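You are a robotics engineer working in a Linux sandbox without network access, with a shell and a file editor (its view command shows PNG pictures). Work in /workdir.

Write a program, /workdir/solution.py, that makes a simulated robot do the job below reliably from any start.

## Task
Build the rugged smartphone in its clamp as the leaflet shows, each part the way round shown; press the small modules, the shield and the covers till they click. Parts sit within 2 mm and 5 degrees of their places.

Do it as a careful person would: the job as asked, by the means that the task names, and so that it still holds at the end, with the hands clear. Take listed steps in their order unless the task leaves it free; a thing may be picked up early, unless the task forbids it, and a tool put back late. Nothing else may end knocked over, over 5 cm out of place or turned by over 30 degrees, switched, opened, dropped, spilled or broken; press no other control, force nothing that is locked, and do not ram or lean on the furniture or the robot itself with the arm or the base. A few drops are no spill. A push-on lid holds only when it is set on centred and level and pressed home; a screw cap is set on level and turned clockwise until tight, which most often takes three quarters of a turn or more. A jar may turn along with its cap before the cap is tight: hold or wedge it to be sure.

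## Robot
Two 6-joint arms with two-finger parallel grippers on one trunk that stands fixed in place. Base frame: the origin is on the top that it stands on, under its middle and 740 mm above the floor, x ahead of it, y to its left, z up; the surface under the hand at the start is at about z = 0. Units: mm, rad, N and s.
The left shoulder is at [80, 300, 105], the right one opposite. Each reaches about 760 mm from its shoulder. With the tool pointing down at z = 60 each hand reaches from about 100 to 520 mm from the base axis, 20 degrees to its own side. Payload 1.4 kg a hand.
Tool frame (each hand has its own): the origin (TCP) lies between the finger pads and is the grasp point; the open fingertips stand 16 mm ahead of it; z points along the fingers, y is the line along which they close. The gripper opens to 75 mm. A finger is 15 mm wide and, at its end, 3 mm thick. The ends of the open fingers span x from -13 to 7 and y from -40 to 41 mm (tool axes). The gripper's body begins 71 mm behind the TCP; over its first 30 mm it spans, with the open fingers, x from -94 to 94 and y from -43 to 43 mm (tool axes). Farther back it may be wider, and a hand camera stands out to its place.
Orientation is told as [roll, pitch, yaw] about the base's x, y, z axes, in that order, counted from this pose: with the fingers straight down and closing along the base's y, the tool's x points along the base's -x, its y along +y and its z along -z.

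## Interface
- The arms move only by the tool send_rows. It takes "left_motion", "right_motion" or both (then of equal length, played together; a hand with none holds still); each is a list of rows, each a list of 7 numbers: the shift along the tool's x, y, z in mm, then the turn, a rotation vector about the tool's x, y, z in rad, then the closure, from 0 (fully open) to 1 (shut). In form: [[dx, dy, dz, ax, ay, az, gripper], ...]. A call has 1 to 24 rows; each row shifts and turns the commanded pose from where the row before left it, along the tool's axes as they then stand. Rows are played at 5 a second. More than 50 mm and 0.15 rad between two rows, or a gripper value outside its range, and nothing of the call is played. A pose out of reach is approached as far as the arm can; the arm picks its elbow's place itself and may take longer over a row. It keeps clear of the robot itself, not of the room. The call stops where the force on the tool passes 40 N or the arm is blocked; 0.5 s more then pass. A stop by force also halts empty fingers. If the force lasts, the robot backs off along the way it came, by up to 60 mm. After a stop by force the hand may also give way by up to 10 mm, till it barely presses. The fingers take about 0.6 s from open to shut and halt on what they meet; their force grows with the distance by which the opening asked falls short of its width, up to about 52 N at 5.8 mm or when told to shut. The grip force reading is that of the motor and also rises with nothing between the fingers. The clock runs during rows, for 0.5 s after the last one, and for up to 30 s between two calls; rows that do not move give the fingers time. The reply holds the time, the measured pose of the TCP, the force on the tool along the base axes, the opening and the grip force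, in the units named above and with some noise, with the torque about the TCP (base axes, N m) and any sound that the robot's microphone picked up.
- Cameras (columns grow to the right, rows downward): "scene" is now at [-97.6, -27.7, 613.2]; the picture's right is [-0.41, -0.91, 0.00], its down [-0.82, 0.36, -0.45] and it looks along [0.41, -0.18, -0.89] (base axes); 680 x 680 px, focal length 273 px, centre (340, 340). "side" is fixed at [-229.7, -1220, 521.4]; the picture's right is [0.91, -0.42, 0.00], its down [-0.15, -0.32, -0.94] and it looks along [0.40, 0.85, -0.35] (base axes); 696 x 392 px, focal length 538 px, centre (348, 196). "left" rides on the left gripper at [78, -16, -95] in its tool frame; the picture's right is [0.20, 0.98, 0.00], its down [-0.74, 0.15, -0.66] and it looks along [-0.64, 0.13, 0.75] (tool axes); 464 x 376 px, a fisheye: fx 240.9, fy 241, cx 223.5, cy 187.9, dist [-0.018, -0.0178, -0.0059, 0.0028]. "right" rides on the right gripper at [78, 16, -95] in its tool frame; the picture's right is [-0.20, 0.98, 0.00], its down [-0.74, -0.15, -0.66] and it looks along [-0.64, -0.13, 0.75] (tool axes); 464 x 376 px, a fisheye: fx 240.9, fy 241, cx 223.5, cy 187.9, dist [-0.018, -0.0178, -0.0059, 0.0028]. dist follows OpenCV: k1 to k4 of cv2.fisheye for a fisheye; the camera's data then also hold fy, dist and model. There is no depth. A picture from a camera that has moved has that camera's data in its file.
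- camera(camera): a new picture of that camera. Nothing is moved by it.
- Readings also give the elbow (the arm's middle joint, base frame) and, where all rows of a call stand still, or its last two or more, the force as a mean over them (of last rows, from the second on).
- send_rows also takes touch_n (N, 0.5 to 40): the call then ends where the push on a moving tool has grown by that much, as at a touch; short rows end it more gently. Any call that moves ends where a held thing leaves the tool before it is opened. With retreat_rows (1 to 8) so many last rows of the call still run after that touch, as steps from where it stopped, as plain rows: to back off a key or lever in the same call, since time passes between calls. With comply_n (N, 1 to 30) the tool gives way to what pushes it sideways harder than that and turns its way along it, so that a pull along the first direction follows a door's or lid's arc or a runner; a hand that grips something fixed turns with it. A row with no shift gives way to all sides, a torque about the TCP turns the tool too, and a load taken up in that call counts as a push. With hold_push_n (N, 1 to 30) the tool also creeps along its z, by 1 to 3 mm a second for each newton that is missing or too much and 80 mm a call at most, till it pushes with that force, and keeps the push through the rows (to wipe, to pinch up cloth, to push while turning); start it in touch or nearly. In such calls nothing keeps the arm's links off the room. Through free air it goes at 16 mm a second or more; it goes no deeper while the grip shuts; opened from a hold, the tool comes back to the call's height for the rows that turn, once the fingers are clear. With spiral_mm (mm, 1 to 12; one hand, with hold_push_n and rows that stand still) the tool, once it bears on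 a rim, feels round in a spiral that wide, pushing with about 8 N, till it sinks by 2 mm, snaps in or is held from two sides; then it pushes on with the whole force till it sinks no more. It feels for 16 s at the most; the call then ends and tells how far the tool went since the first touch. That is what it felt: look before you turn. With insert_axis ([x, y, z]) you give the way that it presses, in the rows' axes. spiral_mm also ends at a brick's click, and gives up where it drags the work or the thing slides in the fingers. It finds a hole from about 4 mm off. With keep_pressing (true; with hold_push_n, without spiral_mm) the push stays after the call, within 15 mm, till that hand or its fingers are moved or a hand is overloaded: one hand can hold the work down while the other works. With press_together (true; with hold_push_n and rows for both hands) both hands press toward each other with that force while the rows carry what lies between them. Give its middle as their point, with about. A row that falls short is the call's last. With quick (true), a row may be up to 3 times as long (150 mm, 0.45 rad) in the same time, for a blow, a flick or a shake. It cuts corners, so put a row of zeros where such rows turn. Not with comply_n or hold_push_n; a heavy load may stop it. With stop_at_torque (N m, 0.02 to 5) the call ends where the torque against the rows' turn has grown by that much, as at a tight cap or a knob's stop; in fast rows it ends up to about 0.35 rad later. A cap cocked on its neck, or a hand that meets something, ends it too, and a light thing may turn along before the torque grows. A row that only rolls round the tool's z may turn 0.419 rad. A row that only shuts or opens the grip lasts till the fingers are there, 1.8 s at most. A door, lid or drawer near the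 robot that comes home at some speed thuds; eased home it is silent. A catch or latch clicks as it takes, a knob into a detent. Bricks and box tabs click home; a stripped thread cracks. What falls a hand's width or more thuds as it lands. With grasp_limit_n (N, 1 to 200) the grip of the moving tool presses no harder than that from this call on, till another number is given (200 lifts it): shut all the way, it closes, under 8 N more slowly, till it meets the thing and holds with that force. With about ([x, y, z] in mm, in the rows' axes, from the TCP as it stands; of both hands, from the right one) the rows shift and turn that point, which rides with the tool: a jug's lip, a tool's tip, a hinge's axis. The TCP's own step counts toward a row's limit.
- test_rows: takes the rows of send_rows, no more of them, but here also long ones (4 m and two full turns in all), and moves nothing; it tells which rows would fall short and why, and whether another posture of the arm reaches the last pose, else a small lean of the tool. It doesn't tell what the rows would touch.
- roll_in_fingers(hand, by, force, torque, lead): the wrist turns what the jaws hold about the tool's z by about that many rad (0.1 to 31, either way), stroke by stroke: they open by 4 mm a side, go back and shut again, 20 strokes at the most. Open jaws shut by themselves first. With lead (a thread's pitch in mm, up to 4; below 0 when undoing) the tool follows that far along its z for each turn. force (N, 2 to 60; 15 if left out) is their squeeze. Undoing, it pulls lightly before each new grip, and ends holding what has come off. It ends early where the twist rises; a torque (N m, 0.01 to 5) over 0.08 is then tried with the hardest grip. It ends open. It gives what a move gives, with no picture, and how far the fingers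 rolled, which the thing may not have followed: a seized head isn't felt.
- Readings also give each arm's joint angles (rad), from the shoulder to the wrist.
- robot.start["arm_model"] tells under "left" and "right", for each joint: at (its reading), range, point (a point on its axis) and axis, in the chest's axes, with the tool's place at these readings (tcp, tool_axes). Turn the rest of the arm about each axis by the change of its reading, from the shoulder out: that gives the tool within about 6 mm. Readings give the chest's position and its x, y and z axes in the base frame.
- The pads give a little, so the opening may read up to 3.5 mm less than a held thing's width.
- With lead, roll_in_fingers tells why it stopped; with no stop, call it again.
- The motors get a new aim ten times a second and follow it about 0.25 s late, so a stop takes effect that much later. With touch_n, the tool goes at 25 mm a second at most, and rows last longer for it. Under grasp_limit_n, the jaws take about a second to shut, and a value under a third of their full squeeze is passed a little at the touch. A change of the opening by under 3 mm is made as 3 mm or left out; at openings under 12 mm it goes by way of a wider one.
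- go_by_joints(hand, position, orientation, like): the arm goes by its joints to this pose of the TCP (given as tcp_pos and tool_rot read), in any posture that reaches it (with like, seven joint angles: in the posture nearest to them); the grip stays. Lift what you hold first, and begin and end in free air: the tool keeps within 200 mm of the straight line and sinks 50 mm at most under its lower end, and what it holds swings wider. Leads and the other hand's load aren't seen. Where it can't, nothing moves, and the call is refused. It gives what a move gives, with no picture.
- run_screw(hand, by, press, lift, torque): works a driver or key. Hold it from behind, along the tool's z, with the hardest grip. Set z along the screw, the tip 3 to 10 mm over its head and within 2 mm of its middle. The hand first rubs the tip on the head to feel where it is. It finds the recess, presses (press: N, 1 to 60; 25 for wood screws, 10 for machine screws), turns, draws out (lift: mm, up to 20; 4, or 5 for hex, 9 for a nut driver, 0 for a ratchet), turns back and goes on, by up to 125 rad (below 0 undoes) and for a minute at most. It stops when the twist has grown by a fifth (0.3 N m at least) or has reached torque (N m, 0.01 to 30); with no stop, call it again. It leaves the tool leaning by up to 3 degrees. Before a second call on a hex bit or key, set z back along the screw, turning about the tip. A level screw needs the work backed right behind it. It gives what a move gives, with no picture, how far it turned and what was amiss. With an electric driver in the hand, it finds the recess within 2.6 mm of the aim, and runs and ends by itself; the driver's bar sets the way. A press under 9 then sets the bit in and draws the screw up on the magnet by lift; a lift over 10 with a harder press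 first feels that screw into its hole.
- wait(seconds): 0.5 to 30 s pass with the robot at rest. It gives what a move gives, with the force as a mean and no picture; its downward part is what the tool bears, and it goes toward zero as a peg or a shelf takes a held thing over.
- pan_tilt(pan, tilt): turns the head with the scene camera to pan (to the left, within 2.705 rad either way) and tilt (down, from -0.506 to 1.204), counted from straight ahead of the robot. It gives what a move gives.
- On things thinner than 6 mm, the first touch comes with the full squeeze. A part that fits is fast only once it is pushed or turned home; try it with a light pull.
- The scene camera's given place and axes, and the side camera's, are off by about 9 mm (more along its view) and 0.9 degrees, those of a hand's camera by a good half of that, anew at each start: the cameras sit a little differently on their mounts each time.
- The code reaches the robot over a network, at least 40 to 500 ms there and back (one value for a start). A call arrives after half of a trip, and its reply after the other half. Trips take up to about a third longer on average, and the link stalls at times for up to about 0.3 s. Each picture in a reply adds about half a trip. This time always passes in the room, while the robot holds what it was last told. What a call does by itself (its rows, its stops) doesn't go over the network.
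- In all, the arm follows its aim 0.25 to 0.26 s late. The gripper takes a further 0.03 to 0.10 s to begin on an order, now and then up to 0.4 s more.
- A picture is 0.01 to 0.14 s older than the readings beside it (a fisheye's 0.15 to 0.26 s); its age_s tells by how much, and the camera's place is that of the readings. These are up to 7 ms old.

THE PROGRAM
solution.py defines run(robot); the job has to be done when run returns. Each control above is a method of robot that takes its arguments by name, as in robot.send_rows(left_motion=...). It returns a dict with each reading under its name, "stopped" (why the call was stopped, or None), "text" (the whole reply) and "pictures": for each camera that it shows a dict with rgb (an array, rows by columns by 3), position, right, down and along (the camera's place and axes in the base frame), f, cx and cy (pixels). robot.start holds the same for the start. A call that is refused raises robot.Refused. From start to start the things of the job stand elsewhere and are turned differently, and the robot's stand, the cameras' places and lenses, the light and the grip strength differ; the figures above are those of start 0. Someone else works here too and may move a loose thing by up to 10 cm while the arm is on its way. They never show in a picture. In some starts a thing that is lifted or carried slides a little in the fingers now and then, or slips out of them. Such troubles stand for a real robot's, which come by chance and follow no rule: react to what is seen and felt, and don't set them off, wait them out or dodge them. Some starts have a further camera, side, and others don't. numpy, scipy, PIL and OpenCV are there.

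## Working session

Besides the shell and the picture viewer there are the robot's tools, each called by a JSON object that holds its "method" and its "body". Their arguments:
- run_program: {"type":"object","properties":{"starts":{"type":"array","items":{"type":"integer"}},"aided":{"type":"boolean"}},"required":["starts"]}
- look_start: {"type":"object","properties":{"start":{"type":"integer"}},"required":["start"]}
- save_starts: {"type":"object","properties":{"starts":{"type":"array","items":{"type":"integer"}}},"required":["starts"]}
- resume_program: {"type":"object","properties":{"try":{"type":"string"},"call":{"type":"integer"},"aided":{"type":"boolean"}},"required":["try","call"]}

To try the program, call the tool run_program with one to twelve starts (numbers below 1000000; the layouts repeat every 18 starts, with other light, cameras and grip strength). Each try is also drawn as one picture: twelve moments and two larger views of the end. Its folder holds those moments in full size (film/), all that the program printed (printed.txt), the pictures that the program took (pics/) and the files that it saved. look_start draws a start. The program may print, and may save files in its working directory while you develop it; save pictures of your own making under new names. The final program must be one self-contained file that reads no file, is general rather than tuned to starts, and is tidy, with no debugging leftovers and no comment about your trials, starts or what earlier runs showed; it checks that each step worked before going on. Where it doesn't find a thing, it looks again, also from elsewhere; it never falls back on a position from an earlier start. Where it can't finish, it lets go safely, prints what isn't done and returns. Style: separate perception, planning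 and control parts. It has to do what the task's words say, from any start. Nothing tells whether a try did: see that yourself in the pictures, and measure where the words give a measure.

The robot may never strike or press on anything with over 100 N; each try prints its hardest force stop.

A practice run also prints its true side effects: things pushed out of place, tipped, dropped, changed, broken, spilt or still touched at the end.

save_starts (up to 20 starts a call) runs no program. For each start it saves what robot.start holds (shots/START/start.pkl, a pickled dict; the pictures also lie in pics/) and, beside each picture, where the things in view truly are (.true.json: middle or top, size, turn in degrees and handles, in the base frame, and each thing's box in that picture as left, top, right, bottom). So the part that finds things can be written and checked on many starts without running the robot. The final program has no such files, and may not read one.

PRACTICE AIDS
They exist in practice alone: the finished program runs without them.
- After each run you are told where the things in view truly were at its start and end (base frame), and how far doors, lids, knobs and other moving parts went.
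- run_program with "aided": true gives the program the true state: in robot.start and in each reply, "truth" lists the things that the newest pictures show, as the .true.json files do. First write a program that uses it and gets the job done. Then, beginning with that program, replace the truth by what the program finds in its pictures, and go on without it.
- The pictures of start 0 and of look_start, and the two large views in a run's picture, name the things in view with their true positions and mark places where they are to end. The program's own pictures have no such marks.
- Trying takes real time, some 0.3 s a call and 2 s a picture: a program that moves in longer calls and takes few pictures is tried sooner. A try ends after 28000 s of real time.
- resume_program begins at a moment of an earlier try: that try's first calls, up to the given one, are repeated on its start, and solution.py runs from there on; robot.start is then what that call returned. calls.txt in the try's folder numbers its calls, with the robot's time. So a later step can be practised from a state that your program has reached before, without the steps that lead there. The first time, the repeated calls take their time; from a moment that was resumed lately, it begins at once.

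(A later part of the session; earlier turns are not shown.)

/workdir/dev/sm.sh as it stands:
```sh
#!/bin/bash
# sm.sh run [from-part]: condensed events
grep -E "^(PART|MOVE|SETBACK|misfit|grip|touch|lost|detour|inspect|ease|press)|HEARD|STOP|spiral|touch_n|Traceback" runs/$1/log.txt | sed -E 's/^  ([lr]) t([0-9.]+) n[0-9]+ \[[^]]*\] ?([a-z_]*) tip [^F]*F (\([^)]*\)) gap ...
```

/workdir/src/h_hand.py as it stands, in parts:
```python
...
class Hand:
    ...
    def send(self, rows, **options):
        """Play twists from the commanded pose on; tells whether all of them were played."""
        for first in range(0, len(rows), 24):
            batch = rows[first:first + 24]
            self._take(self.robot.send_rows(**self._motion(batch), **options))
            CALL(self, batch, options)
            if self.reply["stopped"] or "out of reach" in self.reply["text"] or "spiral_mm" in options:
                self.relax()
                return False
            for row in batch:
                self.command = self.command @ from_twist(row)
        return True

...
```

```bash
cd /workdir && f(){ W=100 dev/sm.sh $1 "$2" | awk 'NR>1&&/^PART/{exit} {print}' | grep -vE "^(detour)" | sed -E 's/STOP it sank.*/SANK/; s/ +/ /g;s/spiral_mm/sp/' | awk '{printf "%s%s",$0,(/ sp |^MOVE|^insp|^touch/?" ":"\n")}'; }; f 019_start37 copper; f 019_start42 copper; f 019_start40 small; f 019_start42 orange; f 019_start40 orange; f 019_start38 loud;  f 019_start40 green; f 019_start42 white
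```

```text
PART copper shield
MOVE copper shield (left x 3) 0.00 place insp ((0.33 0.80 0.96 1.00)) (1.79 0.01) touch 0.79 grip [-0.51 -0.41 -0.46] -1.20
 l 530 sp (-2.60 3.00 8.70) mf 2.59 4.54 2.94 TRUE [268, 41] yaw 89 tilt 2 z [25, 32]
 l 562.2 sp (-0.70 1.10 12.60) mf 1.38 2.72 4.70 TRUE [268, 43] yaw 89 tilt 8 z [20, 32]
 l 591.9 sp (-1.80 2.90 9.30) mf 1.28 5.66 1.45 TRUE [270, 42] yaw 86 tilt 5 z [25, 33]
 l 617.6 sp (-1.40 0.90 9.70) mf 0.88 2.28 2.74 TRUE [268, 43] yaw 89 tilt 6 z [21, 30]
 l 648.6 sp (0.70 2.90 11.80) mf 1.45 5.73 0.85 TRUE [270, 42] yaw 86 tilt 3 z [25, 33]
MOVE copper shield (left x 1) 0.00 place insp ((0.34 0.79 0.97 1.00)) (0.92 0.00) touch -0.15 grip [0.25 0.52 0.13] -1.20
 l 729.3 sp (2.30 -1.20 11.40) mf 0.65 0.80 1.95 TRUE [268, 43] yaw -91 tilt 2 z [21, 29]
 l 733.7 (2.40 -1.30 15.50) HEARD snap
mf 0.75 -0.07 0.15 TRUE [268, 43] yaw -90 tilt 0 z [21, 27]
PART copper shield
MOVE copper shield (right y 0) -0.12 place insp ((0.62 0.79 0.98 1.00)) (0.94 0.01) touch -0.87 grip [-0.51 0.16 0.62] -1.30
 r 510.8 sp (0.30 0.90 0.90) SANK mf 2.70 3.97 9.69 TRUE [318, 45] yaw -89 tilt 13 z [23, 34]
 r 540.2 sp (-1.70 -2.50 11.20) mf 2.50 -0.06 1.78 TRUE [319, 44] yaw -91 tilt 2 z [22, 28]
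 r 568.1 sp (1.00 0.10 12.50) mf 1.93 0.32 0.43 TRUE [318, 43] yaw -91 tilt 3 z [22, 29]
 r 598 sp (-2.60 0.50 10.10) mf 1.56 0.13 3.40 TRUE [318, 43] yaw -90 tilt 1 z [22, 28]
 r 624.5 sp (-2.50 -3.50 9.70) mf 2.51 -0.11 3.73 TRUE [318, 43] yaw -90 tilt 1 z [22, 28]
MOVE copper shield (left x 3) 0.00 place insp ((0.50 0.78 0.97 1.00)) (0.68 0.01) touch -0.69 grip [-0.13 0.09 -0.53] -1.30
 l 717.3 sp (-1.70 1.80 10.00) mf 0.38 0.47 1.07 TRUE [317, 43] yaw -91 tilt 1 z [22, 28]
 l 721.1 (2.20 -1.50 14.10) HEARD snap
mf 0.69 -0.03 0.09 TRUE [318, 43] yaw -92 tilt 0 z [21, 27]
PART small teal camera
MOVE small teal camera (left x 1) 0.00 place insp ((0.55 0.78 1.00 1.00)) (0.44 0.06) touch 0.22 grip [0.04 0.05 -0.4] -1.00
 l 200.3 sp (0.80 -1.70 11.70) mf 3.17 2.54 4.16 TRUE [365, 15] yaw -1 tilt 4 z [20, 29]
 l 233.4 sp (-2.20 -2.40 11.00) mf 1.33 2.30 0.29 TRUE [363, 18] yaw -1 tilt 0 z [20, 29]
 l 274 sp (-1.00 -1.10 12.20) mf 1.47 2.16 1.17 TRUE [362, 18] yaw 0 tilt 2 z [19, 28]
 l 311 sp (0.40 -1.30 10.60) mf 2.63 2.98 3.88 TRUE [365, 16] yaw -1 tilt 3 z [20, 29]
 l 344.1 sp (1.90 -2.70 12.30) mf 0.42 4.39 2.40 TRUE [363, 17] yaw -1 tilt 3 z [21, 31]
MOVE small teal camera (left x 3) 0.00 place insp ((0.51 0.82 1.00 1.00)) (0.71 0.03) touch -0.01 grip [-0.23 0.06 0.86] -1.00
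 l 415.4 sp (-2.80 1.20 9.10) mf 0.18 1.97 1.13 TRUE [363, 18] yaw 180 tilt 1 z [19, 28]
 l 421.1 (2.30 -3.90 13.90) HEARD snap
mf 0.21 -0.06 0.11 TRUE [362, 18] yaw 180 tilt 0 z [18, 27]
PART orange battery door
MOVE orange battery door (right x 1) 0.00 place insp ((0.56 0.79 0.75 0.97)) (1.27 0.01) grip [-0.3 -0.18 -0.36] -0.90
 r 1329.1 sp (-0.50 -4.70 8.70) mf 1.22 5.96 2.50 TRUE [324, -2] yaw 90 tilt 2 z [26, 42]
 r 1362 sp (-1.50 -3.80 9.90) mf 1.34 7.08 1.70 TRUE [326, -2] yaw 90 tilt 1 z [27, 42]
 r 1389.9 sp (-2.80 -8.00 7.90) mf 1.63 5.30 0.77 TRUE [325, -2] yaw 90 tilt 1 z [27, 42]
 r 1420.8 sp (-0.30 -4.20 8.20) mf 1.46 4.03 0.03 TRUE [325, -2] yaw 90 tilt 2 z [26, 42]
 r 1456.3 sp (0.60 0.90 11.00) mf 1.97 2.95 6.15 TRUE [326, -3] yaw 90 tilt 7 z [21, 43]
MOVE orange battery door (right x 3) 0.00 place insp ((0.52 0.72 0.74 0.97)) (2.48 0.01) grip [0.25 -0.56 -0.45] -0.90
 r 1517.7 sp (1.30 0.50 0.80) SANK mf 0.86 2.91 2.39 TRUE [324, -3] yaw -91 tilt 2 z [23, 39]
 r 1522.4 (1.50 0.40 16.80) HEARD snap
mf 0.80 -0.05 0.07 TRUE [325, -3] yaw -91 tilt 0 z [21, 35]
PART orange battery door
MOVE orange battery door (right y 0) 0.00 place insp ((0.48 0.69 0.77 0.99)) (1.85 0.01) grip [-0.64 0.24 -0.69] -1.00
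 r 1204.9 sp (-0.60 -2.30 8.10) mf 1.08 0.23 2.05 TRUE [375, -53] yaw 90 tilt 2 z [21, 38]
 r 1238.6 sp (-0.80 1.40 8.30) mf 1.61 6.35 0.40 TRUE [375, -55] yaw 89 tilt 1 z [27, 43]
 r 1266.9 sp (-0.40 2.00 9.80) mf 0.67 6.01 0.54 TRUE [375, -54] yaw 90 tilt 1 z [27, 42]
 r 1299.5 sp (-3.40 -1.70 9.50) mf 1.73 0.92 1.51 TRUE [375, -53] yaw 89 tilt 1 z [21, 37]
mf 0.98 0.72 0.66 TRUE [375, -53] yaw 90 tilt 0 z [22, 36]
 r 1321.3 (-0.40 2.00 16.40) HEARD snap
mf 0.40 -0.08 1.46 TRUE [375, -53] yaw 90 tilt 0 z [21, 35]
PART loudspeaker
MOVE loudspeaker (left x 3) -0.12 place insp ((0.33 0.77 0.83 1.00)) (0.99 0.01) touch 0.75 grip [-0.32 -0.56 -0.48] -1.20
 l 567.8 sp (-3.20 3.30 9.80) mf 1.03 0.66 1.27 TRUE [395, -6] yaw -91 tilt 1 z [19, 28]
 l 601.7 sp (-4.00 4.60 9.10) mf 0.82 0.75 1.29 TRUE [395, -6] yaw -90 tilt 2 z [19, 28]
mf 2.75 2.18 1.86 TRUE [396, -8] yaw -87 tilt 3 z [19, 29]
MOVE loudspeaker (right x 3) -0.12 place grip [0.19 -1.54 0.79] -1.20
 r 665.4 sp (-2.40 -2.60 10.30) mf 0.42 0.96 1.42 TRUE [395, -6] yaw -90 tilt 2 z [19, 28]
 r 670 (-1.30 -2.10 16.30) HEARD snap
mf 0.16 -0.03 0.17 TRUE [395, -6] yaw -90 tilt 0 z [18, 26]
PART green main board
MOVE green main board (left y 0) -0.12 place insp ((0.00 0.11 0.69 1.00) (0.00 0.04 0.78 1.00)) (17.45 1.53) MOVE green main board (left y 0) -0.12 place insp ((0.00 0.10 0.71 1.00) (0.00 0.12 0.68 1.00)) (11.53 1.70) MOVE green main board (left y 0) -0.12 place insp ((0.44 0.78 1.00 1.00) (0.15 0.45 0.96 1.00)) (1.02 0.01) grip [-0.76 -0.24 -1.39] -1.00
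grip [-0.19 -0.14 0.62] -1.40
 l 582.5 sp (-4.40 2.50 9.40) mf 0.67 0.37 0.47 TRUE [375, -7] yaw -90 tilt 0 z [18, 25]
mf 0.66 0.43 0.54 TRUE [375, -7] yaw -90 tilt 0 z [18, 25]
PART white earpiece
MOVE white earpiece (left x 3) 0.00 place insp ((0.62 0.82 1.00 1.00)) (1.39 1.00) MOVE white earpiece (left x 1) 0.00 place insp ((0.49 0.78 1.00 1.00)) (2.03 0.02) touch 0.77 grip [0.14 -0.6 -0.78] -1.10
 l 330.5 sp (0.20 -1.30 -0.40) SANK mf 0.22 -0.01 0.06 TRUE [297, 68] yaw -90 tilt 0 z [18, 25]
```

```bash
cd /workdir && wc -l src/* && cat dev/mk.sh && cat src/i_job.py
```

```text
   124 src/a_geometry.py
   159 src/b_shapes.py
   309 src/c_vision.py
   246 src/d_world.py
   137 src/e_find.py
   234 src/f_sight.py
   314 src/g_plan.py
   130 src/h_hand.py
   442 src/i_job.py
  2095 total
#!/bin/bash
cd /workdir; for f in src/[a-y]_*.py; do cat $f; echo; echo; done | cat - dev/hooks.py "$@" > solution.py; python -m py_compile solution.py
# ======================================================================================
# Control: the job
# ======================================================================================

PRESS_FORCE = 31.0
CLEAR_HEIGHT = 38.0
TOUCH_RANGE = 4.5


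class Setback(Exception):
    """A step didn't work; the job goes on from how things stand."""


class Unfinished(Exception):
    """The job can't go on."""


class Job:
    """One hand works at a time, while the other is parked."""

    def __init__(self, robot):
        self.robot, self.world, self.working = robot, World(robot.start), None
        self.sight, self.planner = Sight(robot, self.world), Planner(self.world)
        self.hands = {name: Hand(robot, self.world, name) for name in HANDS}
        self.clicked, self.hold, self.taken_from = set(), None, None

    # ---- Getting about

    def take_up(self, hand, gap):
        """Get a hand ready to work: park the other one, and set the fingers where they touch nothing."""
        if self.working not in (None, hand):
            self.park(self.working)
        self.working, gap = hand, min(gap, FULL_GAP)
        if abs(gap - hand.gap()) > 3:
            if tip_of(hand.tool())[2] < CLEAR_HEIGHT:
                self.rise(hand, CLEAR_HEIGHT + 6 - tip_of(hand.tool())[2])
            hand.set_gap(gap)

    def route(self, hand, tool):
        room = Room(self.world, hand.name)
        return room.route(hand.tool(), room.eased(tool, 0.02), hand.gap())

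    def travel(self, hand, tool):
        for _ in range(3):
            route = self.route(hand, tool)
            arrived = hand.follow(route + route[-1:])
            self.check_grip(hand)
            if arrived:
                return
            hand.shift(12 * self.outward(hand, hand.tool()) + 10 * UP)
        raise Setback("the way is blocked")

    def outward(self, hand, tool):
        return unit((tip_of(tool) - self.world.chains[hand.name].points[0]) * (1, 1, 0))

    def park(self, hand):
        self.travel(hand, parked(hand.name))
        self.working = None

    def rise(self, hand, height):
        room = Room(self.world, hand.name)
        hand.follow([room.eased(shifted(hand.tool(), UP * height), 0.02)], step=20.0)

    # ---- Looking

    def find_clamp(self):
        """Find the phone with the head's camera, turning the head if need be."""
        for pan, tilt in ((None, None), (0.0, 1.05), (0.5, 1.05), (-0.5, 1.05), (0.0, 0.8)):
            if pan is not None:
                self.robot.pan_tilt(pan=pan, tilt=tilt)
            picture = self.sight.take("scene")
            likeness, place = find_phone(picture, picture.pose)
            NOTE("phone", likeness, place[:2, 3])
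            if likeness > 0.45:
                self.world.set("phone", place, on_table(15, 0.04))
                self.world.leaflet = find_leaflet([(picture, picture.pose)], place)
                return picture
        raise Unfinished("the phone in its clamp was not found")

    def get_bearings(self):
        """Find the phone and the leaflet, and learn the errors of the arms and cameras from views of the phone."""
        world, sight = self.world, self.sight
        lenses = {name: Picture(self.robot.start["pictures"][name], name) for name in HANDS}
        for name, hand in self.hands.items():
            sight.measure(lenses[name], name, 0.4)
            hand.relax()
            self.park(hand)
        overview, views = self.find_clamp(), []
        for name, hand in self.hands.items():
            self.take_up(hand, hand.gap())
            for tool in self.planner.phone_views(name):
                self.travel(hand, tool)
                if "phone" in sight.look(name):
                    views.append((sight.picture, inverse(world.expect(sight.picture, "phone")[0])))
        if len(views) < 2:
            raise Unfinished("the phone could not be made out from near by")
        sight.measure(overview, "phone", 0.3)
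        views.append((overview, inverse(world.expect(overview, "phone")[0])))
        phone = world.where("phone")
        world.leaflet = find_leaflet([(picture, phone @ camera) for picture, camera in views], phone)
        sight.scenery = scenery(world.leaflet, world.chains)
        self.planner.prepare_views(lenses, sight.scenery)

    def search(self, names, centre, spread, limit):
        """Look over the table, first around a point, till the parts are found; tells whether they are."""
        views = self.planner.search_views(centre, spread, self.working and self.working.name)
        for name, tool in itertools.islice(views, limit):
            try:
                self.take_up(self.hands[name], 0)
                self.travel(self.hands[name], tool)
            except Setback:
                continue
            self.sight.look(name)
            if set(names) <= set(self.world.things()):
                return True
        return False

    def find_again(self, part):
        known = part.name in self.world.values
        centre = self.world.where(part.name if known else "phone")[:3, 3]
        if known:
            self.world.set(part.name, flat_pose(*centre[:2]), on_table(50, 1))
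            self.world.lost.add(part.name)
        if not self.search([part.name], centre, 70 if known else 400, 30):
            raise Unfinished(f"the {part.name} was not found")

    # ---- Handling a part

    def held_by(self, hand):
        return next((PARTS[name] for name in self.world.things() if self.world.holder[name] == hand.name), None)

    def check_grip(self, hand):
        part = self.held_by(hand)
        if part and hand.gap() < self.hold.width - 4.5:
            self.world.hand_over(part.name, None)
            self.world.lost.add(part.name)
            self.rise(hand, 15)
            raise Setback(f"the {part.name} slipped out of the fingers")

    def watch(self, hand, part, shift=0.0, turn=0.0):
        """Measure what is around a part in the hand, and the part itself if it may have slid and swung by so much."""
        self.check_grip(hand)
        self.world.loosen(part.name, self.world.play(part.name, shift, turn))
        return part.name in self.sight.look(hand.name, part.name, anew=shift > 0)

    def keep_in_sight(self, hand, part, anew=False):
        if part.name not in self.sight.look(hand.name, part.name, anew):
            raise Setback(f"the {part.name} is not where it was")

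    def opening_for(self, move):
        """How wide the fingers come to a part; around a small one, wide enough to feel the table beside it."""
        beside = move.part.module and not self.world.holder[move.part.name]
        return min(max(move.hold.width + 12, beside * (move.part.span(move.hold) + 9)), FULL_GAP)

    def next_move(self, part):
        """The planner's next move; close to the robot's own body, the robot is asked whether it can make it."""
        while True:
            move = self.planner.next_move(part)
            if not move:
                raise Unfinished(f"no way was found to handle the {part.name}")
            hand, tool = self.hands[move.hold.hand], levelled(self.world.where(move.part.name)) @ move.hold.tool
            self.take_up(hand, self.opening_for(move))
            if min(np.hypot(*(tip_of(tool) - base)[:2]) for base in (0, self.world.chains[hand.name].points[0])) > 215:
                return move
            room, inward = Room(self.world, hand.name), shifted(tool, -5 * self.outward(hand, tool))
            route = self.route(hand, shifted(tool, 35 * UP))
            route = route[::-len(route) // 12][::-1] + [room.eased(shifted(inward, lift * UP), 0.02) for lift in (35, -8)]
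            if not hand.meets_robot(route):
                return move
            NOTE("barred", move.hold.side, move.hold.tilt)
            self.world.barred.append((hand.name, tool))

    def approach(self, move):
        """Bring the open fingers over a part; tells whether it still lies as the move needs it."""
        world, name, hold, hand = self.world, move.part.name, move.hold, self.hands[move.hold.hand]
        before = world.where(name)
        self.travel(hand, shifted(levelled(before) @ hold.tool, 35 * UP))
        self.keep_in_sight(hand, move.part, anew=True)
        shift, turn = apart(before, world.where(name))
        room, tool = Room(world, hand.name, name), levelled(world.where(name)) @ hold.tool
        least = hold.width + (2 if world.holder[name] else PICK_PLAY)
        if turn > 0.2 or shift > 12 or (shift > 1.5 and room.cost(tool, least) == np.inf):
            return False
        gaps = np.arange(self.opening_for(move), least, -3)
        gap = next((gap for gap in gaps if room.around_fingers(tool, gap) > 1), least)
        if gap < hand.gap() - 2:
            hand.set_gap(gap)
        return True

    def feel_table(self, hand):
        """Learn how high the open fingertips truly are by touching the table with them; gives how wrong the belief was."""
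        start = hand.command
        hand.shift(-UP * (tip_of(hand.tool())[2] + 7))
        if hand.push() < 1.5:
            hand.shift(-4 * UP)
        corners = TIP + prism(rectangle(2 * TIP_HALF_WIDTH, hand.gap()), 0, 0)
        heights, sunk = moved(hand.tool(), corners)[:, 2], -0.1 * max(hand.push(), 0)
        NOTE("touch", heights.min() - sunk)
        if abs(heights.min() - sunk) < TOUCH_RANGE:
            self.world.touch(hand.name, corners[heights < heights.min() + 0.3].mean(0), sunk, 0.35)
        hand.play([start])
        return heights.min() - sunk

    def grip(self, hand, part, hold):
        """Shut the fingers on a part; tells whether they hold it as meant."""
        world = self.world
        hand.set_gap(0, grasp_limit_n=part.squeeze)
        if abs(hand.gap() - hold.width + PAD_GIVE) > 2.2:
            return False
        world.hand_over(part.name, hand.name)
        world.values[part.name] = hold.centred(world.values[part.name])
        world.forget(part.name, (world.play(part.name, 1, 1) == 0) * np.repeat((0.3, 0.012), 3))
        world.loosen(part.name, world.play(part.name, 1, 0) * (0.6, 0.6, 0, 0, 0, 0))
        self.watch(hand, part, 0.15, 0.01)
        tip = tip_of(inverse(world.values[part.name])) - tip_of(hold.tool)
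        NOTE("grip", part.name, tip, hand.gap() - hold.width)
        return np.hypot(*tip[:2]) < 2.5 and -1.1 < tip[2] < min(part.size[2] - hold.height - 1.8, 2.0)

    def over(self, part, lift):
        """The tool's pose for the present hold on a part where it lies, raised by so much."""
        return shifted(levelled(self.world.where(part.name)) @ self.hold.tool, UP * lift)

    def lower(self, hand, part):
        """Lower the open fingers around a part; tells whether they got there without landing on something."""
        on_phone = self.world.holder[part.name]
        hover = part.size[2] - self.hold.height + (7 if on_phone else 4)
        hand.follow([self.over(part, hover)], step=20.0)
        self.keep_in_sight(hand, part)
        hand.settle(self.over(part, hover), 1.0, 2.0)
        hand.settle(self.over(part, 0), 1.2, 1.5, tries=4)
        if hand.touches():
            hand.relax()
            if (tip_of(hand.tool()) - tip_of(self.over(part, 0)))[2] > 2.2:
                return False
        self.keep_in_sight(hand, part)
        if on_phone or hand.gap() < part.span(self.hold) + 5:
            return True
        error = self.feel_table(hand)
        if abs(error) > 1.5:
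            self.keep_in_sight(hand, part)
        return abs(error) < TOUCH_RANGE

    def pick(self, move):
        world, part, hand = self.world, move.part, self.hands[move.hold.hand]
        surface, opening, self.hold = world.holder[part.name], hand.gap(), move.hold
        if not surface:
            self.taken_from = levelled(world.where(part.name))
        for _ in range(3 if self.lower(hand, part) else 0):
            hand.settle(self.over(part, 0), min(1.0, (opening - move.hold.width) / 3), 0.5)
            if self.grip(hand, part, move.hold):
                self.rise(hand, 20)
                self.watch(hand, part, 0.2, 0.015)
                return
            world.hand_over(part.name, surface)
            hand.set_gap(opening)
            world.loosen(part.name, on_table(0.7, 0.03))
            self.keep_in_sight(hand, part)
        self.rise(hand, 25)
        world.loosen(part.name, on_table(3, 0.2))
        self.planner.setbacks[part.name, move.hold.side] += 1
        raise Setback(f"no good grip on the {part.name}")

    def release(self, hand, part, surface):
        """Open as far as there is room, and lift the fingers off."""
        world = self.world
        world.hand_over(part.name, surface)
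        width = hand.gap() + PAD_GIVE
        room = Room(world, hand.name, part.name).around_fingers(hand.tool(), width)
        hand.set_gap(width + np.clip(2 * room, 3, 8))
        self.rise(hand, 20)
        world.loosen(part.name, [0.7, 0.7, 0.7, 0.03, 0.03, 0.03])

    def lay_down(self, hand, part, spot):
        world = self.world

        def at(lift):
            return shifted(spot, UP * lift) @ inverse(world.values[part.name])

        self.travel(hand, at(25))
        self.watch(hand, part)
        hand.settle(at(6), 2.0, 2.0)
        hand.nudge(at(0))
        hand.touch_down()
        self.check_grip(hand)
        world.touch(part.name, np.zeros(3), -0.1 * max(hand.push(), 0), 0.7)
        hand.relax()
        self.release(hand, part, None)
        self.sight.lay(part.name)
        self.sight.look(hand.name, part.name)

    def lies_in_place(self, part):
        """Whether a part lies in its place as the pictures tell; one that has not clicked yet stands a little higher."""
        aside, above, lean = part.misfit(inverse(self.world.where("phone")) @ self.world.where(part.name))
        NOTE("misfit", part.name, aside, above, lean / DEG)
        if part.lid:
            return aside < 2.2 and above + 0.5 * lean * part.radius < 4
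        return aside < 1.4 and above + 0.5 * lean * part.radius < (2.2 if part.clicks else 1.3)

    def listen(self, part):
        """Note whether a part has clicked home, or come loose again, since this was last asked."""
        for sound in self.world.sounds:
            (self.clicked.add if sound == "snap" else self.clicked.discard)(part.name)
        self.world.sounds.clear()
        return part.name in self.clicked

    def insert(self, move):
        """Set the part in the hand into its place and press it there; tells whether it went in."""
        world, part, hand = self.world, move.part, self.hands[move.hold.hand]

        def at(lift):
            return shifted(world.where("phone") @ move.place, UP * lift) @ inverse(world.values[part.name])

        self.travel(hand, at(part.depth + 18))
        self.watch(hand, part)
        radius, pressed = max(part.radius, 20), 0
        for _ in range(5):
            room = Room(world, hand.name, part.name)
            NOTE("room", room.around_fingers(at(0), move.hold.width), room.around_arm(at(0), 0.01))
            if room.around_fingers(at(0), move.hold.width) < -1.5 or room.around_arm(at(0), 0.01) < -5:
                return False
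            hand.settle(at(part.depth + 9), 1.0, 2.0)
            self.watch(hand, part)
            hand.settle(at(part.depth + 3), 0.8, 1.2)
            self.watch(hand, part)
            hand.settle(at(part.depth + 2.5), 0.55, 1.0, radius)
            self.check_grip(hand)
            world.sounds.clear()
            hand.feel_in()
            if self.listen(part):
                return True
            self.watch(hand, part, 0.3, 0.02)
            if self.lies_in_place(part):
                if not part.clicks:
                    return True
                hand.bear_down(PRESS_FORCE)
                pressed += 1
                if self.listen(part) or pressed == 2:
                    return True
            self.rise(hand, part.depth + 8)
            self.watch(hand, part, 0.3, 0.02)
        return False

    def deliver(self, move):
        """Take the part in the hand where the move says, or else back to the table."""
        part, hand = move.part, self.hands[move.hold.hand]
        if move.spot is not None:
            self.planner.setbacks[part.name, "detour"] += 1
            self.lay_down(hand, part, move.spot)
        elif self.insert(move):
            self.release(hand, part, "phone")
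            if self.listen(part):
                self.world.set(part.name, move.place, [0.4, 0.4, 0.3, 0.01, 0.01, 0.02], "phone")
            self.sight.look(hand.name, part.name)
        else:
            self.planner.setbacks[part.name, move.hold.side] += 1
            self.unload()

    def press(self, part):
        """Press on a part that lies in its place with the shut fingertips."""
        world, hold = self.world, self.planner.pressing(part, self.working and self.working.name)
        if not hold:
            raise Unfinished(f"there is no room to press the {part.name}")
        NOTE("press", hold.side, hold.tilt)
        hand = self.hands[hold.hand]
        self.planner.setbacks[part.name, "press", hold.side] += 1
        self.planner.setbacks[part.name, "press"] += 1
        self.take_up(hand, 0)
        self.hold = hold
        if np.any(np.greater(apart(hand.tool(), self.over(part, 15)), (25, 0.3))):
            self.travel(hand, self.over(part, 15))
        hand.settle(self.over(part, 8), 1.5, 2.0)
        self.sight.look(hand.name, part.name)
        hand.settle(self.over(part, 2.5), 0.8, 1.5)
        hand.bear_down(PRESS_FORCE)
        self.listen(part)
        self.rise(hand, 18)
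        world.loosen(part.name, [0.5, 0.5, 0.7, 0.03, 0.03, 0.02])
        self.sight.look(hand.name, part.name)

    def unload(self):
        """Lay a part that a hand still holds on a free spot of the table."""
        part = self.working and self.held_by(self.working)
        if part:
            spot = self.planner.spot_for(part, self.hold)
            self.lay_down(self.working, part, self.taken_from if spot is None else spot)

    # ---- The steps of the leaflet

    def advance(self, part):
        """Do the next thing that a part needs; tells whether it needs nothing more."""
        world, setbacks = self.world, self.planner.setbacks
        self.unload()
        if part.name not in world.things():
            self.find_again(part)
        if world.holder[part.name] == "phone":
            in_place = self.lies_in_place(part)
            if part.name in self.clicked or in_place and not part.clicks:
                return True
            if in_place and setbacks[part.name, "press"] < 2:
                self.press(part)
                return False
            setbacks[part.name, "press"] = 0
        move = self.next_move(part)
        NOTE("MOVE", move.part.name, move.hold.side, move.hold.tilt, "spot" if move.place is None else "place")
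        if self.approach(move):
            self.pick(move)
            self.deliver(move)
        return False

    def build(self):
        self.get_bearings()
        self.search(PARTS, self.world.where("phone")[:3, 3], 300, 24)
        for part in PARTS.values():
            NOTE("PART", part.name)
            for _ in range(14):
                try:
                    if self.advance(part):
                        break
                except Setback as setback:
                    print(f"Setback: {setback}.")
                    NOTE("SETBACK", setback)
            else:
                raise Unfinished(f"the {part.name} would not go into its place")
            self.world.seated.add(part.name)

    def finish(self):
        """Lay down what is still held, and take the hands away."""
        for step in (self.unload, lambda: self.working and self.park(self.working)):
            try:
                step()
            except (Setback, self.robot.Refused) as reason:
                print(f"Could not tidy up: {reason}.")


def run(robot):
    job = Job(robot)
    try:
        job.build()
        print("The phone is built.")
    except (Unfinished, Setback, robot.Refused) as reason:
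        print(f"Stopped: {reason}. Not done:", ", ".join(name for name in PARTS if name not in job.world.seated))
    job.finish()
```

```bash
cd /workdir && cat src/h_hand.py
```

```text
# ======================================================================================
# Control: one hand
# ======================================================================================

FULL_GAP = 75.0
PAD_GIVE = 1.1
STIFFNESS = 0.55
STILL = np.zeros(6)


class Hand:
    """Moves a hand to true poses. command is the pose that the motors were last told."""

    def __init__(self, robot, world, name):
        self.robot, self.world, self.name = robot, world, name
        self.command, self.closure, self.reply = world.postures[name].tool, 0.0, robot.start

    def tool(self):
        return self.world.where(self.name)

    def gap(self):
        return self.world.gaps[self.name]

    def push(self):
        """The force with which the tool bears down."""
        return self.reply[self.name + "_contact_force"][2]

    def touches(self):
        return self.push() > 6

    def _take(self, reply):
        self.reply = reply
        self.world.read(self.name, reply)
        self.world.sounds += re.findall("snap|pop", str(reply.get("heard")))

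    def _motion(self, rows):
        return {self.name + "_motion": [[*map(float, row), self.closure] for row in rows]}

    def _commands(self, poses):
        """The commands that bring the tool to true poses, as far as the model of the arm's errors tells."""
        angles = [self.world.angles_for(self.name, tool) for tool in poses]
        return [self.world.chains[self.name].forward(each)[0] for each in angles if each is not None]

    def send(self, rows, **options):
        """Play twists from the commanded pose on; tells whether all of them were played."""
        for first in range(0, len(rows), 24):
            batch = rows[first:first + 24]
            self._take(self.robot.send_rows(**self._motion(batch), **options))
            CALL(self, batch, options)
            if self.reply["stopped"] or "out of reach" in self.reply["text"] or "spiral_mm" in options:
                self.relax()
                return False
            for row in batch:
                self.command = self.command @ from_twist(row)
        return True

    def relax(self):
        """Command the pose that the tool has, so that it pushes on nothing."""
        position, orientation, angles = (self.reply[f"{self.name}_{key}"] for key in ("tcp_pos", "tool_rot", "joint angles"))
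        self.command = read_pose(self.reply, self.name)
        try:
            self._take(self.robot.go_by_joints(hand=self.name, position=position, orientation=orientation, like=angles))
        except self.robot.Refused as refusal:
            NOTE("REFUSED", refusal)

    def meets_robot(self, poses):
        """Whether the arm would meet the robot's own body on a way through true poses."""
        commands = [self.command] + self._commands(poses)
        rows = [to_twist(inverse(a) @ b) for a, b in zip(commands, commands[1:])]
        return "meet the robot" in self.robot.test_rows(**self._motion(rows))["text"]

    def play(self, commands, step=45.0, **options):
        rows, before = [], self.command
        for command in commands:
            twist = to_twist(inverse(before) @ command)
            count = int(max(np.linalg.norm(twist[:3]) / step, np.linalg.norm(twist[3:]) / 0.145)) + 1
            between = [before @ from_twist(twist * i / count) for i in range(count + 1)]
            rows += [to_twist(inverse(a) @ b) for a, b in zip(between, between[1:])]
            before = command
        return self.send(rows, **options)

    def shift(self, vector, **options):
        return self.play([shifted(self.command, vector)], **options)

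    def follow(self, poses, **options):
        return self.play(self._commands(poses), **options)

    def nudge(self, target, gain=1.0):
        """Move the command by what the tool lacks of a true pose."""
        return self.play([self.command @ from_twist(gain * to_twist(inverse(self.tool()) @ target))], 20.0)

    def settle(self, target, sideways, upward, radius=25.0, tries=12):
        """Nudge the hand, whose joints stick and jump, till what lies within a radius of its tips is near enough."""
        for attempt in range(tries):
            tool = self.tool()
            shift, turn = tip_of(tool) - tip_of(target), radius * rotation_vector(tool[:3, :3] @ target[:3, :3].T)
            if max(np.hypot(*shift[:2]), 1.6 * abs(turn[2])) <= sideways and max(abs(shift[2]), np.hypot(*turn[:2])) <= upward:
                return True
            if self.touches() or not self.nudge(target, max(0.8 ** attempt, 0.6)):
                break
        return False

    def touch_down(self):
        """Go down till the tool doesn't follow any more."""
        for _ in range(4):
            height = tip_of(self.tool())[2]
            if not self.shift(-6 * UP) or height - tip_of(self.tool())[2] < 3 or self.touches():
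                break

    def feel_in(self):
        """Let the robot feel a part into its place, and take the push off again."""
        self.send([STILL] * 2, hold_push_n=12, spiral_mm=2.5, insert_axis=list(map(float, self.command[:3, :3].T @ -UP)))
        if self.touches():
            self.shift(UP * self.push() / STIFFNESS)
        self.world.doubt(self.name)

    def bear_down(self, force):
        """Push harder and harder, till something snaps or the force is reached, and come back."""
        start, heard = self.command, len(self.world.sounds)
        NOTE("bear")
        for _ in range(10):
            lack = force - self.push()
            if lack <= 0 or not self.shift(-UP * np.clip(0.7 * lack / STIFFNESS, 4, 14), step=8.0) or self.world.sounds[heard:]:
                break
        self.play([start], 20.0)
        self.world.doubt(self.name)

    def set_gap(self, gap, **options):
        self.closure = float(np.clip(1 - gap / FULL_GAP, 0, 1))
        return self.send([STILL], **options)
```

```bash
cd /workdir && cat src/a_geometry.py src/b_shapes.py
```

```text
import collections
import functools
import itertools
import re

import cv2
import numpy as np
from scipy import ndimage
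from scipy.spatial import ConvexHull

# ======================================================================================
# Geometry. Poses are 4 x 4 matrices, twists are [shift in mm, rotation vector in rad].
# ======================================================================================

DEG = np.pi / 180
UP = np.array([0.0, 0.0, 1.0])
DOWN = np.diag([-1.0, 1.0, -1.0])


def rotation(vector):
    return cv2.Rodrigues(np.asarray(vector, float))[0]


def rotation_vector(matrix):
    skew = 0.5 * np.array([matrix[2, 1] - matrix[1, 2], matrix[0, 2] - matrix[2, 0], matrix[1, 0] - matrix[0, 1]])
    sine, cosine = np.linalg.norm(skew), 0.5 * (np.trace(matrix) - 1)
    if cosine < -0.9:
        return cv2.Rodrigues(np.ascontiguousarray(matrix))[0].ravel()
    return skew * (np.arctan2(sine, cosine) / sine if sine > 1e-12 else 1.0)


def pose(position=(0, 0, 0), axes=np.eye(3)):
    result = np.eye(4)
    result[:3, :3], result[:3, 3] = axes, position
    return result


def flat_pose(x, y, yaw=0.0, z=0.0):
    return pose((x, y, z), rotation((0, 0, yaw)))


def from_twist(twist):
    return pose(twist[:3], rotation(twist[3:]))


def to_twist(matrix):
    return np.concatenate([matrix[:3, 3], rotation_vector(matrix[:3, :3])])


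def inverse(matrix):
    return pose(-matrix[:3, :3].T @ matrix[:3, 3], matrix[:3, :3].T)


def moved(matrix, points):
    return np.asarray(points) @ matrix[:3, :3].T + matrix[:3, 3]


def shifted(matrix, shift):
    return pose(matrix[:3, 3] + shift, matrix[:3, :3])


def screw(axis, point, angle):
    """The motion that turns everything about an axis through a point."""
    turn = rotation(axis * angle)
    return pose(point - turn @ point, turn)


def adjoint(matrix):
    """Takes a twist given in the frame of a pose to the frame that the pose is given in."""
    turn, (x, y, z) = matrix[:3, :3], matrix[:3, 3]
    return np.block([[turn, np.array([[0, -z, y], [z, 0, -x], [-y, x, 0]]) @ turn], [np.zeros((3, 3)), turn]])


def yaw_of(matrix):
    return np.arctan2(matrix[1, 0], matrix[0, 0])


def levelled(matrix):
    return flat_pose(matrix[0, 3], matrix[1, 3], yaw_of(matrix), matrix[2, 3])


def apart(first, second):
    """The distance and the angle between two poses."""
    twist = to_twist(inverse(first) @ second)
    return np.linalg.norm(twist[:3]), np.linalg.norm(twist[3:])


def wrapped(angle, period=2 * np.pi):
    return (angle + period / 2) % period - period / 2


def orthonormal(matrix):
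    u, _, v = np.linalg.svd(matrix)
    return u @ v


def unit(vectors):
    return vectors / np.maximum(np.linalg.norm(vectors, axis=-1, keepdims=True), 1e-12)


def rectangle(width, depth, x=0.0, y=0.0, radius=0.0):
    """Outline of a rectangle, with rounded corners if a radius is given."""
    points = []
    for quarter, (sx, sy) in enumerate(((1, 1), (-1, 1), (-1, -1), (1, -1))):
        for angle in (quarter + np.linspace(0, 1, 4 if radius else 1)) * np.pi / 2:
            points.append((x + sx * (width / 2 - radius) + radius * np.cos(angle),
                           y + sy * (depth / 2 - radius) + radius * np.sin(angle)))
    return np.array(points)


def square(width):
    return rectangle(width, width)


def circle(diameter, x=0.0, y=0.0, corners=12):
    angles = (np.arange(corners) + 0.5) * 2 * np.pi / corners
    radius = diameter / (1 + np.cos(np.pi / corners))
    return np.stack([x + radius * np.cos(angles), y + radius * np.sin(angles)], 1)


def prism(outline, bottom, top):
    return np.array([(x, y, z) for z in (bottom, top) for x, y in outline], float)


# ======================================================================================
# What the things look like. Each thing's frame has its origin in the middle of its foot;
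# x runs along the phone toward its speaker end and y away from the robot, as in the leaflet.
# ======================================================================================

TABLE = np.array([112.0, 148.0, 178.0])
FLOOR = 18.0
LEAFLET_WIDTH, LEAFLET_HEIGHT, LEAFLET_LEAN = 420.0, 297.0, 26.8 * DEG


def solid(outline, top, colour, bottom=0.0, trust=1.0):
    return prism(outline, bottom, top), colour, trust


def label(outline, height, colour, trust=1.0):
    return solid(outline, height, colour, height - 0.1, trust)


def marked(outline, top, colour, *marks, bottom=0.0):
    """A solid with marks, each an outline and a colour, printed one over the other on its top."""
    return [solid(outline, top, colour, bottom)] + [
        label(mark, top + 0.01 * (layer + 1), paint) for layer, (mark, paint) in enumerate(marks)]


def lens(diameter, x, y):
    return (circle(diameter, x, y), (170, 170, 172)), (circle(diameter - 3.0, x, y), (42, 45, 62))


def stripes(count, pitch, outline, colour):
    return [(outline + np.multiply(pitch, index - (count - 1) / 2), colour) for index in range(count)]


def ring(outer, inner, top, colour, bottom=0.0, trust=1.0):
    return [solid([outer[i - 1], outer[i], inner[i], inner[i - 1]], top, colour, bottom, trust) for i in range(len(outer))]


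def cover_outline(width, depth, radius, side):
    """A cover for one end of the phone: the two corners on that side are round."""
    rounded, sharp = rectangle(width, depth, radius=radius), rectangle(width, depth)
    return np.vstack([rounded[rounded[:, 0] * side > 0], sharp[sharp[:, 0] * side < 0]])


SOLIDS = {
    "large black camera": [
        solid(square(15.8), 7.5, (52, 52, 52), 1.1),
        *marked(circle(13.8), 9.1, (50, 50, 50), (circle(7.8), (52, 54, 72)), bottom=5)],
    "small teal camera": [
        solid(square(9.9), 7.6, (30, 125, 120), 1.0),
        *marked(circle(7.8), 8.9, (45, 45, 48), (circle(6.0), (52, 54, 72)), bottom=5)],
    "white earpiece": marked(rectangle(12.0, 9.0), 7.2, (205, 205, 200), (rectangle(7.8, 3.8), (45, 45, 45)), bottom=0.7),
    "gold camera": [
        solid(square(13.0), 7.6, (180, 145, 70), 1.4),
        *marked(circle(10.8), 9.0, (45, 45, 48), (circle(8.1), (52, 54, 72)), bottom=5)],
    "green main board": [
        solid([(12.0, 22.1), (3.0, 31.2), (-12.1, 31.1), (-12.1, -31.5), (12.0, -31.4)], 1.5, (45, 105, 65), 0.1),
        *marked(rectangle(16.7, 30.9, 0, -7.3), 7.1, (170, 172, 175), (rectangle(13.7, 27.7, 0, -7.0), (45, 105, 65)),
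                (rectangle(12.3, 13.3, 0, -1.2), (52, 52, 52)), (rectangle(10.6, 8.2, 0, -15.0), (52, 52, 52)), bottom=1.3),
        solid(rectangle(10.1, 12.3, -4.0, 20.0), 2.8, (52, 52, 52), 2),
        solid(rectangle(16.0, 2.9, 0, -27.5), 3.2, (205, 205, 200), 2)],
    "copper shield": [solid(rectangle(20.2, 34.5), 5.8, (160, 95, 55), -0.3)],
    "red headphone jack": marked(rectangle(14.9, 7.9), 7.1, (185, 55, 42), *stripes(3, (4.0, 0), rectangle(1.8, 6.0), (175, 130, 60)), bottom=0.8),
    "blue charging module": [
        solid(rectangle(13.1, 22.3), 1.3, (35, 52, 105)),
        solid(rectangle(12.5, 14.6), 6.5, (45, 95, 185))],
    "loudspeaker": marked(rectangle(35.7, 23.7), 8.3, (72, 72, 74), (rectangle(20.4, 15.5), (185, 185, 188)),
                          (rectangle(16.0, 11.0), (48, 48, 48)), bottom=0.9),
    "silver buzzer": marked(rectangle(19.4, 9.5), 6.6, (170, 172, 178), (rectangle(10.0, 7.1), (135, 75, 165)), bottom=0.6),
    "yellow card reader": marked(square(16.0), 6.9, (205, 178, 55), (square(12.1), (165, 168, 175)), bottom=1.0),
    "silver battery": marked(rectangle(54.2, 64.7), 8.8, (185, 185, 187), (rectangle(54.4, 7.4, 0, 28.3), (45, 95, 185)), bottom=0.0),
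    "black camera cover": [
        solid(cover_outline(56.1, 78.5, 7.4, -1), 8.2, (48, 48, 50), 1.4),
        *marked(rectangle(21.8, 55.7, -14.2, 6.5, 5.1), 14.2, (72, 73, 78),
                *lens(15.5, -14.1, 23.2), *lens(12.5, -14.1, 3.6), *lens(9.4, -14.1, -12.5))],
    "grey speaker cover": [
        solid(cover_outline(49.6, 78.3, 7.6, 1), 8.2, (92, 95, 103), 0.9),
        *marked(rectangle(24.2, 54.7, -1.0, 3.1, 4.3), 13.6, (80, 83, 90),
                *stripes(5, (0, 3.4), rectangle(15.9, 1.4, -1.0, 17.7), (45, 46, 48)))],
    "orange battery door": [
        solid(rectangle(58.0, 78.3), 8.3, (205, 100, 42), 0.9),
        solid(rectangle(17.8, 44.2, 0, 0, 4.0), 13.1, (58, 58, 58))],
}


class Part:
    """place is the middle of its foot in the phone's frame. turns counts the ways round that look the same.

    Each grip is (axis that the fingers close along, x, y, width, height of the fingertips over the foot).
    depth is how far the part sinks between what surrounds its place; squeeze is the grip's force."""

    def __init__(self, name, place, turns, grips, kind="module", depth=2.0, squeeze=35):
        self.name, self.turns, self.grips, self.depth, self.squeeze = name, turns, grips, depth, squeeze
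        self.clicks, self.module, self.lid = kind != "loose", kind == "module", kind == "lid"
        self.places = [pose(place) @ flat_pose(0, 0, turn * 2 * np.pi / turns) for turn in range(turns)]
        self.corners = np.concatenate([points for points, _, _ in SOLIDS[name]])
        self.size = np.r_[np.ptp(self.corners[:, :2], axis=0), self.corners[:, 2].max()]
        self.radius = np.hypot(*self.size[:2]) / 2

    def span(self, hold):
        """The part's whole width between the fingers."""
        return self.size["xy".index(hold.side[1])]

    def misfit(self, in_phone):
        """How far the part is from its place: its corners sideways, its middle upward, and its lean."""
        error = min((inverse(place) @ in_phone for place in self.places), key=lambda each: abs(yaw_of(each)))
        foot = prism(rectangle(*self.size[:2]), 0, 0)
        return np.abs(moved(error, foot) - foot)[:, :2].max(), error[2, 3], np.arccos(min(error[2, 2], 1.0))


def across(width, depth, height=3.2):
    return [("x", 0, 0, width, height), ("y", 0, 0, depth, height)]


# In the order of the leaflet's steps.
PARTS = {part.name: part for part in (
    Part("large black camera", (-68, 23, FLOOR), 4, across(16, 16)),
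    Part("small teal camera", (-68, -12.5, FLOOR), 4, across(10, 10)),
    Part("white earpiece", (-68, -27.5, FLOOR), 2, across(12, 9)),
    Part("gold camera", (-68, 3.5, FLOOR), 4, across(13, 13)),
    Part("green main board", (-43, 0, FLOOR), 1, [("x", 0, -4, 17, 3.8), ("y", 0, -7, 31, 4.2)], "loose"),
    Part("copper shield", (-43, -7, FLOOR + 3), 2, across(21, 35, 2.2), "shield", depth=4.2),
    Part("red headphone jack", (69, -27, FLOOR), 2, across(15, 8)),
    Part("blue charging module", (70, -7, FLOOR), 2, across(12, 15)),
    Part("loudspeaker", (56, 20, FLOOR), 2, across(36, 24, 3.7)),
    Part("silver buzzer", (47, -26, FLOOR), 2, across(20, 10)),
    Part("yellow card reader", (46, -5, FLOOR), 4, across(16, 16)),
    Part("silver battery", (3, 0, FLOOR), 1, across(54, 64, 4.5), "loose", squeeze=22),
    Part("black camera cover", (-54, 0, 21), 1, [("x", -14, 0, 22, 9.8), ("y", -14, 6.5, 56, 9.8)], "lid"),
    Part("grey speaker cover", (57, 0, 21), 1, [("x", -1, 0, 24, 9.8), ("y", 0, 3, 55, 9.8)], "lid"),
    Part("orange battery door", (3, 0, 21), 2, [("x", 0, 0, 18, 9.6), ("y", 0, 0, 44, 9.6)], "lid", depth=7.5))}


def phone_solids():
    """The empty phone in its clamp; the frame's origin is on the table under the phone's middle."""
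    inner = rectangle(158.5, 72.1, radius=5)
    solids = [solid(rectangle(245.4, 86.9), 6.7, (150, 150, 152), trust=0.15),
              *[solid(rectangle(14, 53.8, side * 89.2), 17.9, (42, 88, 158), 6.7) for side in (1, -1)],
              solid(rectangle(5, 16, 107), 22, (150, 150, 152), 6.7, trust=0),
              solid(rectangle(8, 12, 118), 23, (40, 40, 40), 11, trust=0),
              solid(inner, FLOOR, (100, 102, 107), 14, trust=0),
              *ring(rectangle(164.5, 78.1, radius=8), inner, 22, (45, 46, 48), 14, trust=0.4),
              label(rectangle(17.8, 41.9, -43, -3, 1.5), FLOOR + 0.1, (152, 92, 50)),
              label(rectangle(49.7, 59.9, 3.05, 0, 1.5), FLOOR + 0.1, (57, 59, 65))]
    for part in PARTS.values():
        x, y, _ = part.places[0][:3, 3]
        if part.module:
            solids += [label(rectangle(6.6, 3.8, x, y), FLOOR + 0.14, (45, 45, 45)),
                       label(rectangle(3.8, 1.7, x, y), FLOOR + 0.24, (190, 165, 90))]
    return solids


# Three cross sections of a finger in the tool's frame, from its tip back; y counts from the pad outward.
FINGER = np.array([[(6.5, -0.1, 13.5), (-3.5, -0.3, 12.7), (6.7, 2.6, 13.8), (-3.5, 2.4, 12.7)],
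                   [(9.9, 0.3, -2.2), (-14.5, -0.1, 2.1), (7.5, 6.3, -9.8), (-9.8, 5.9, 2.0)],
                   [(18.8, 3.3, -61.3), (-52.7, 2.4, -41.5), (6.4, 25.9, -57.3), (-41.7, 27.0, -45.5)]])


def finger_solids(gap):
    return [((FINGER[i:i + 2].reshape(-1, 3) + (0, gap / 2, 0)) * (1, side, 1), (52, 54, 56), 1.0)
            for side in (1, -1) for i in (0, 1)]
```

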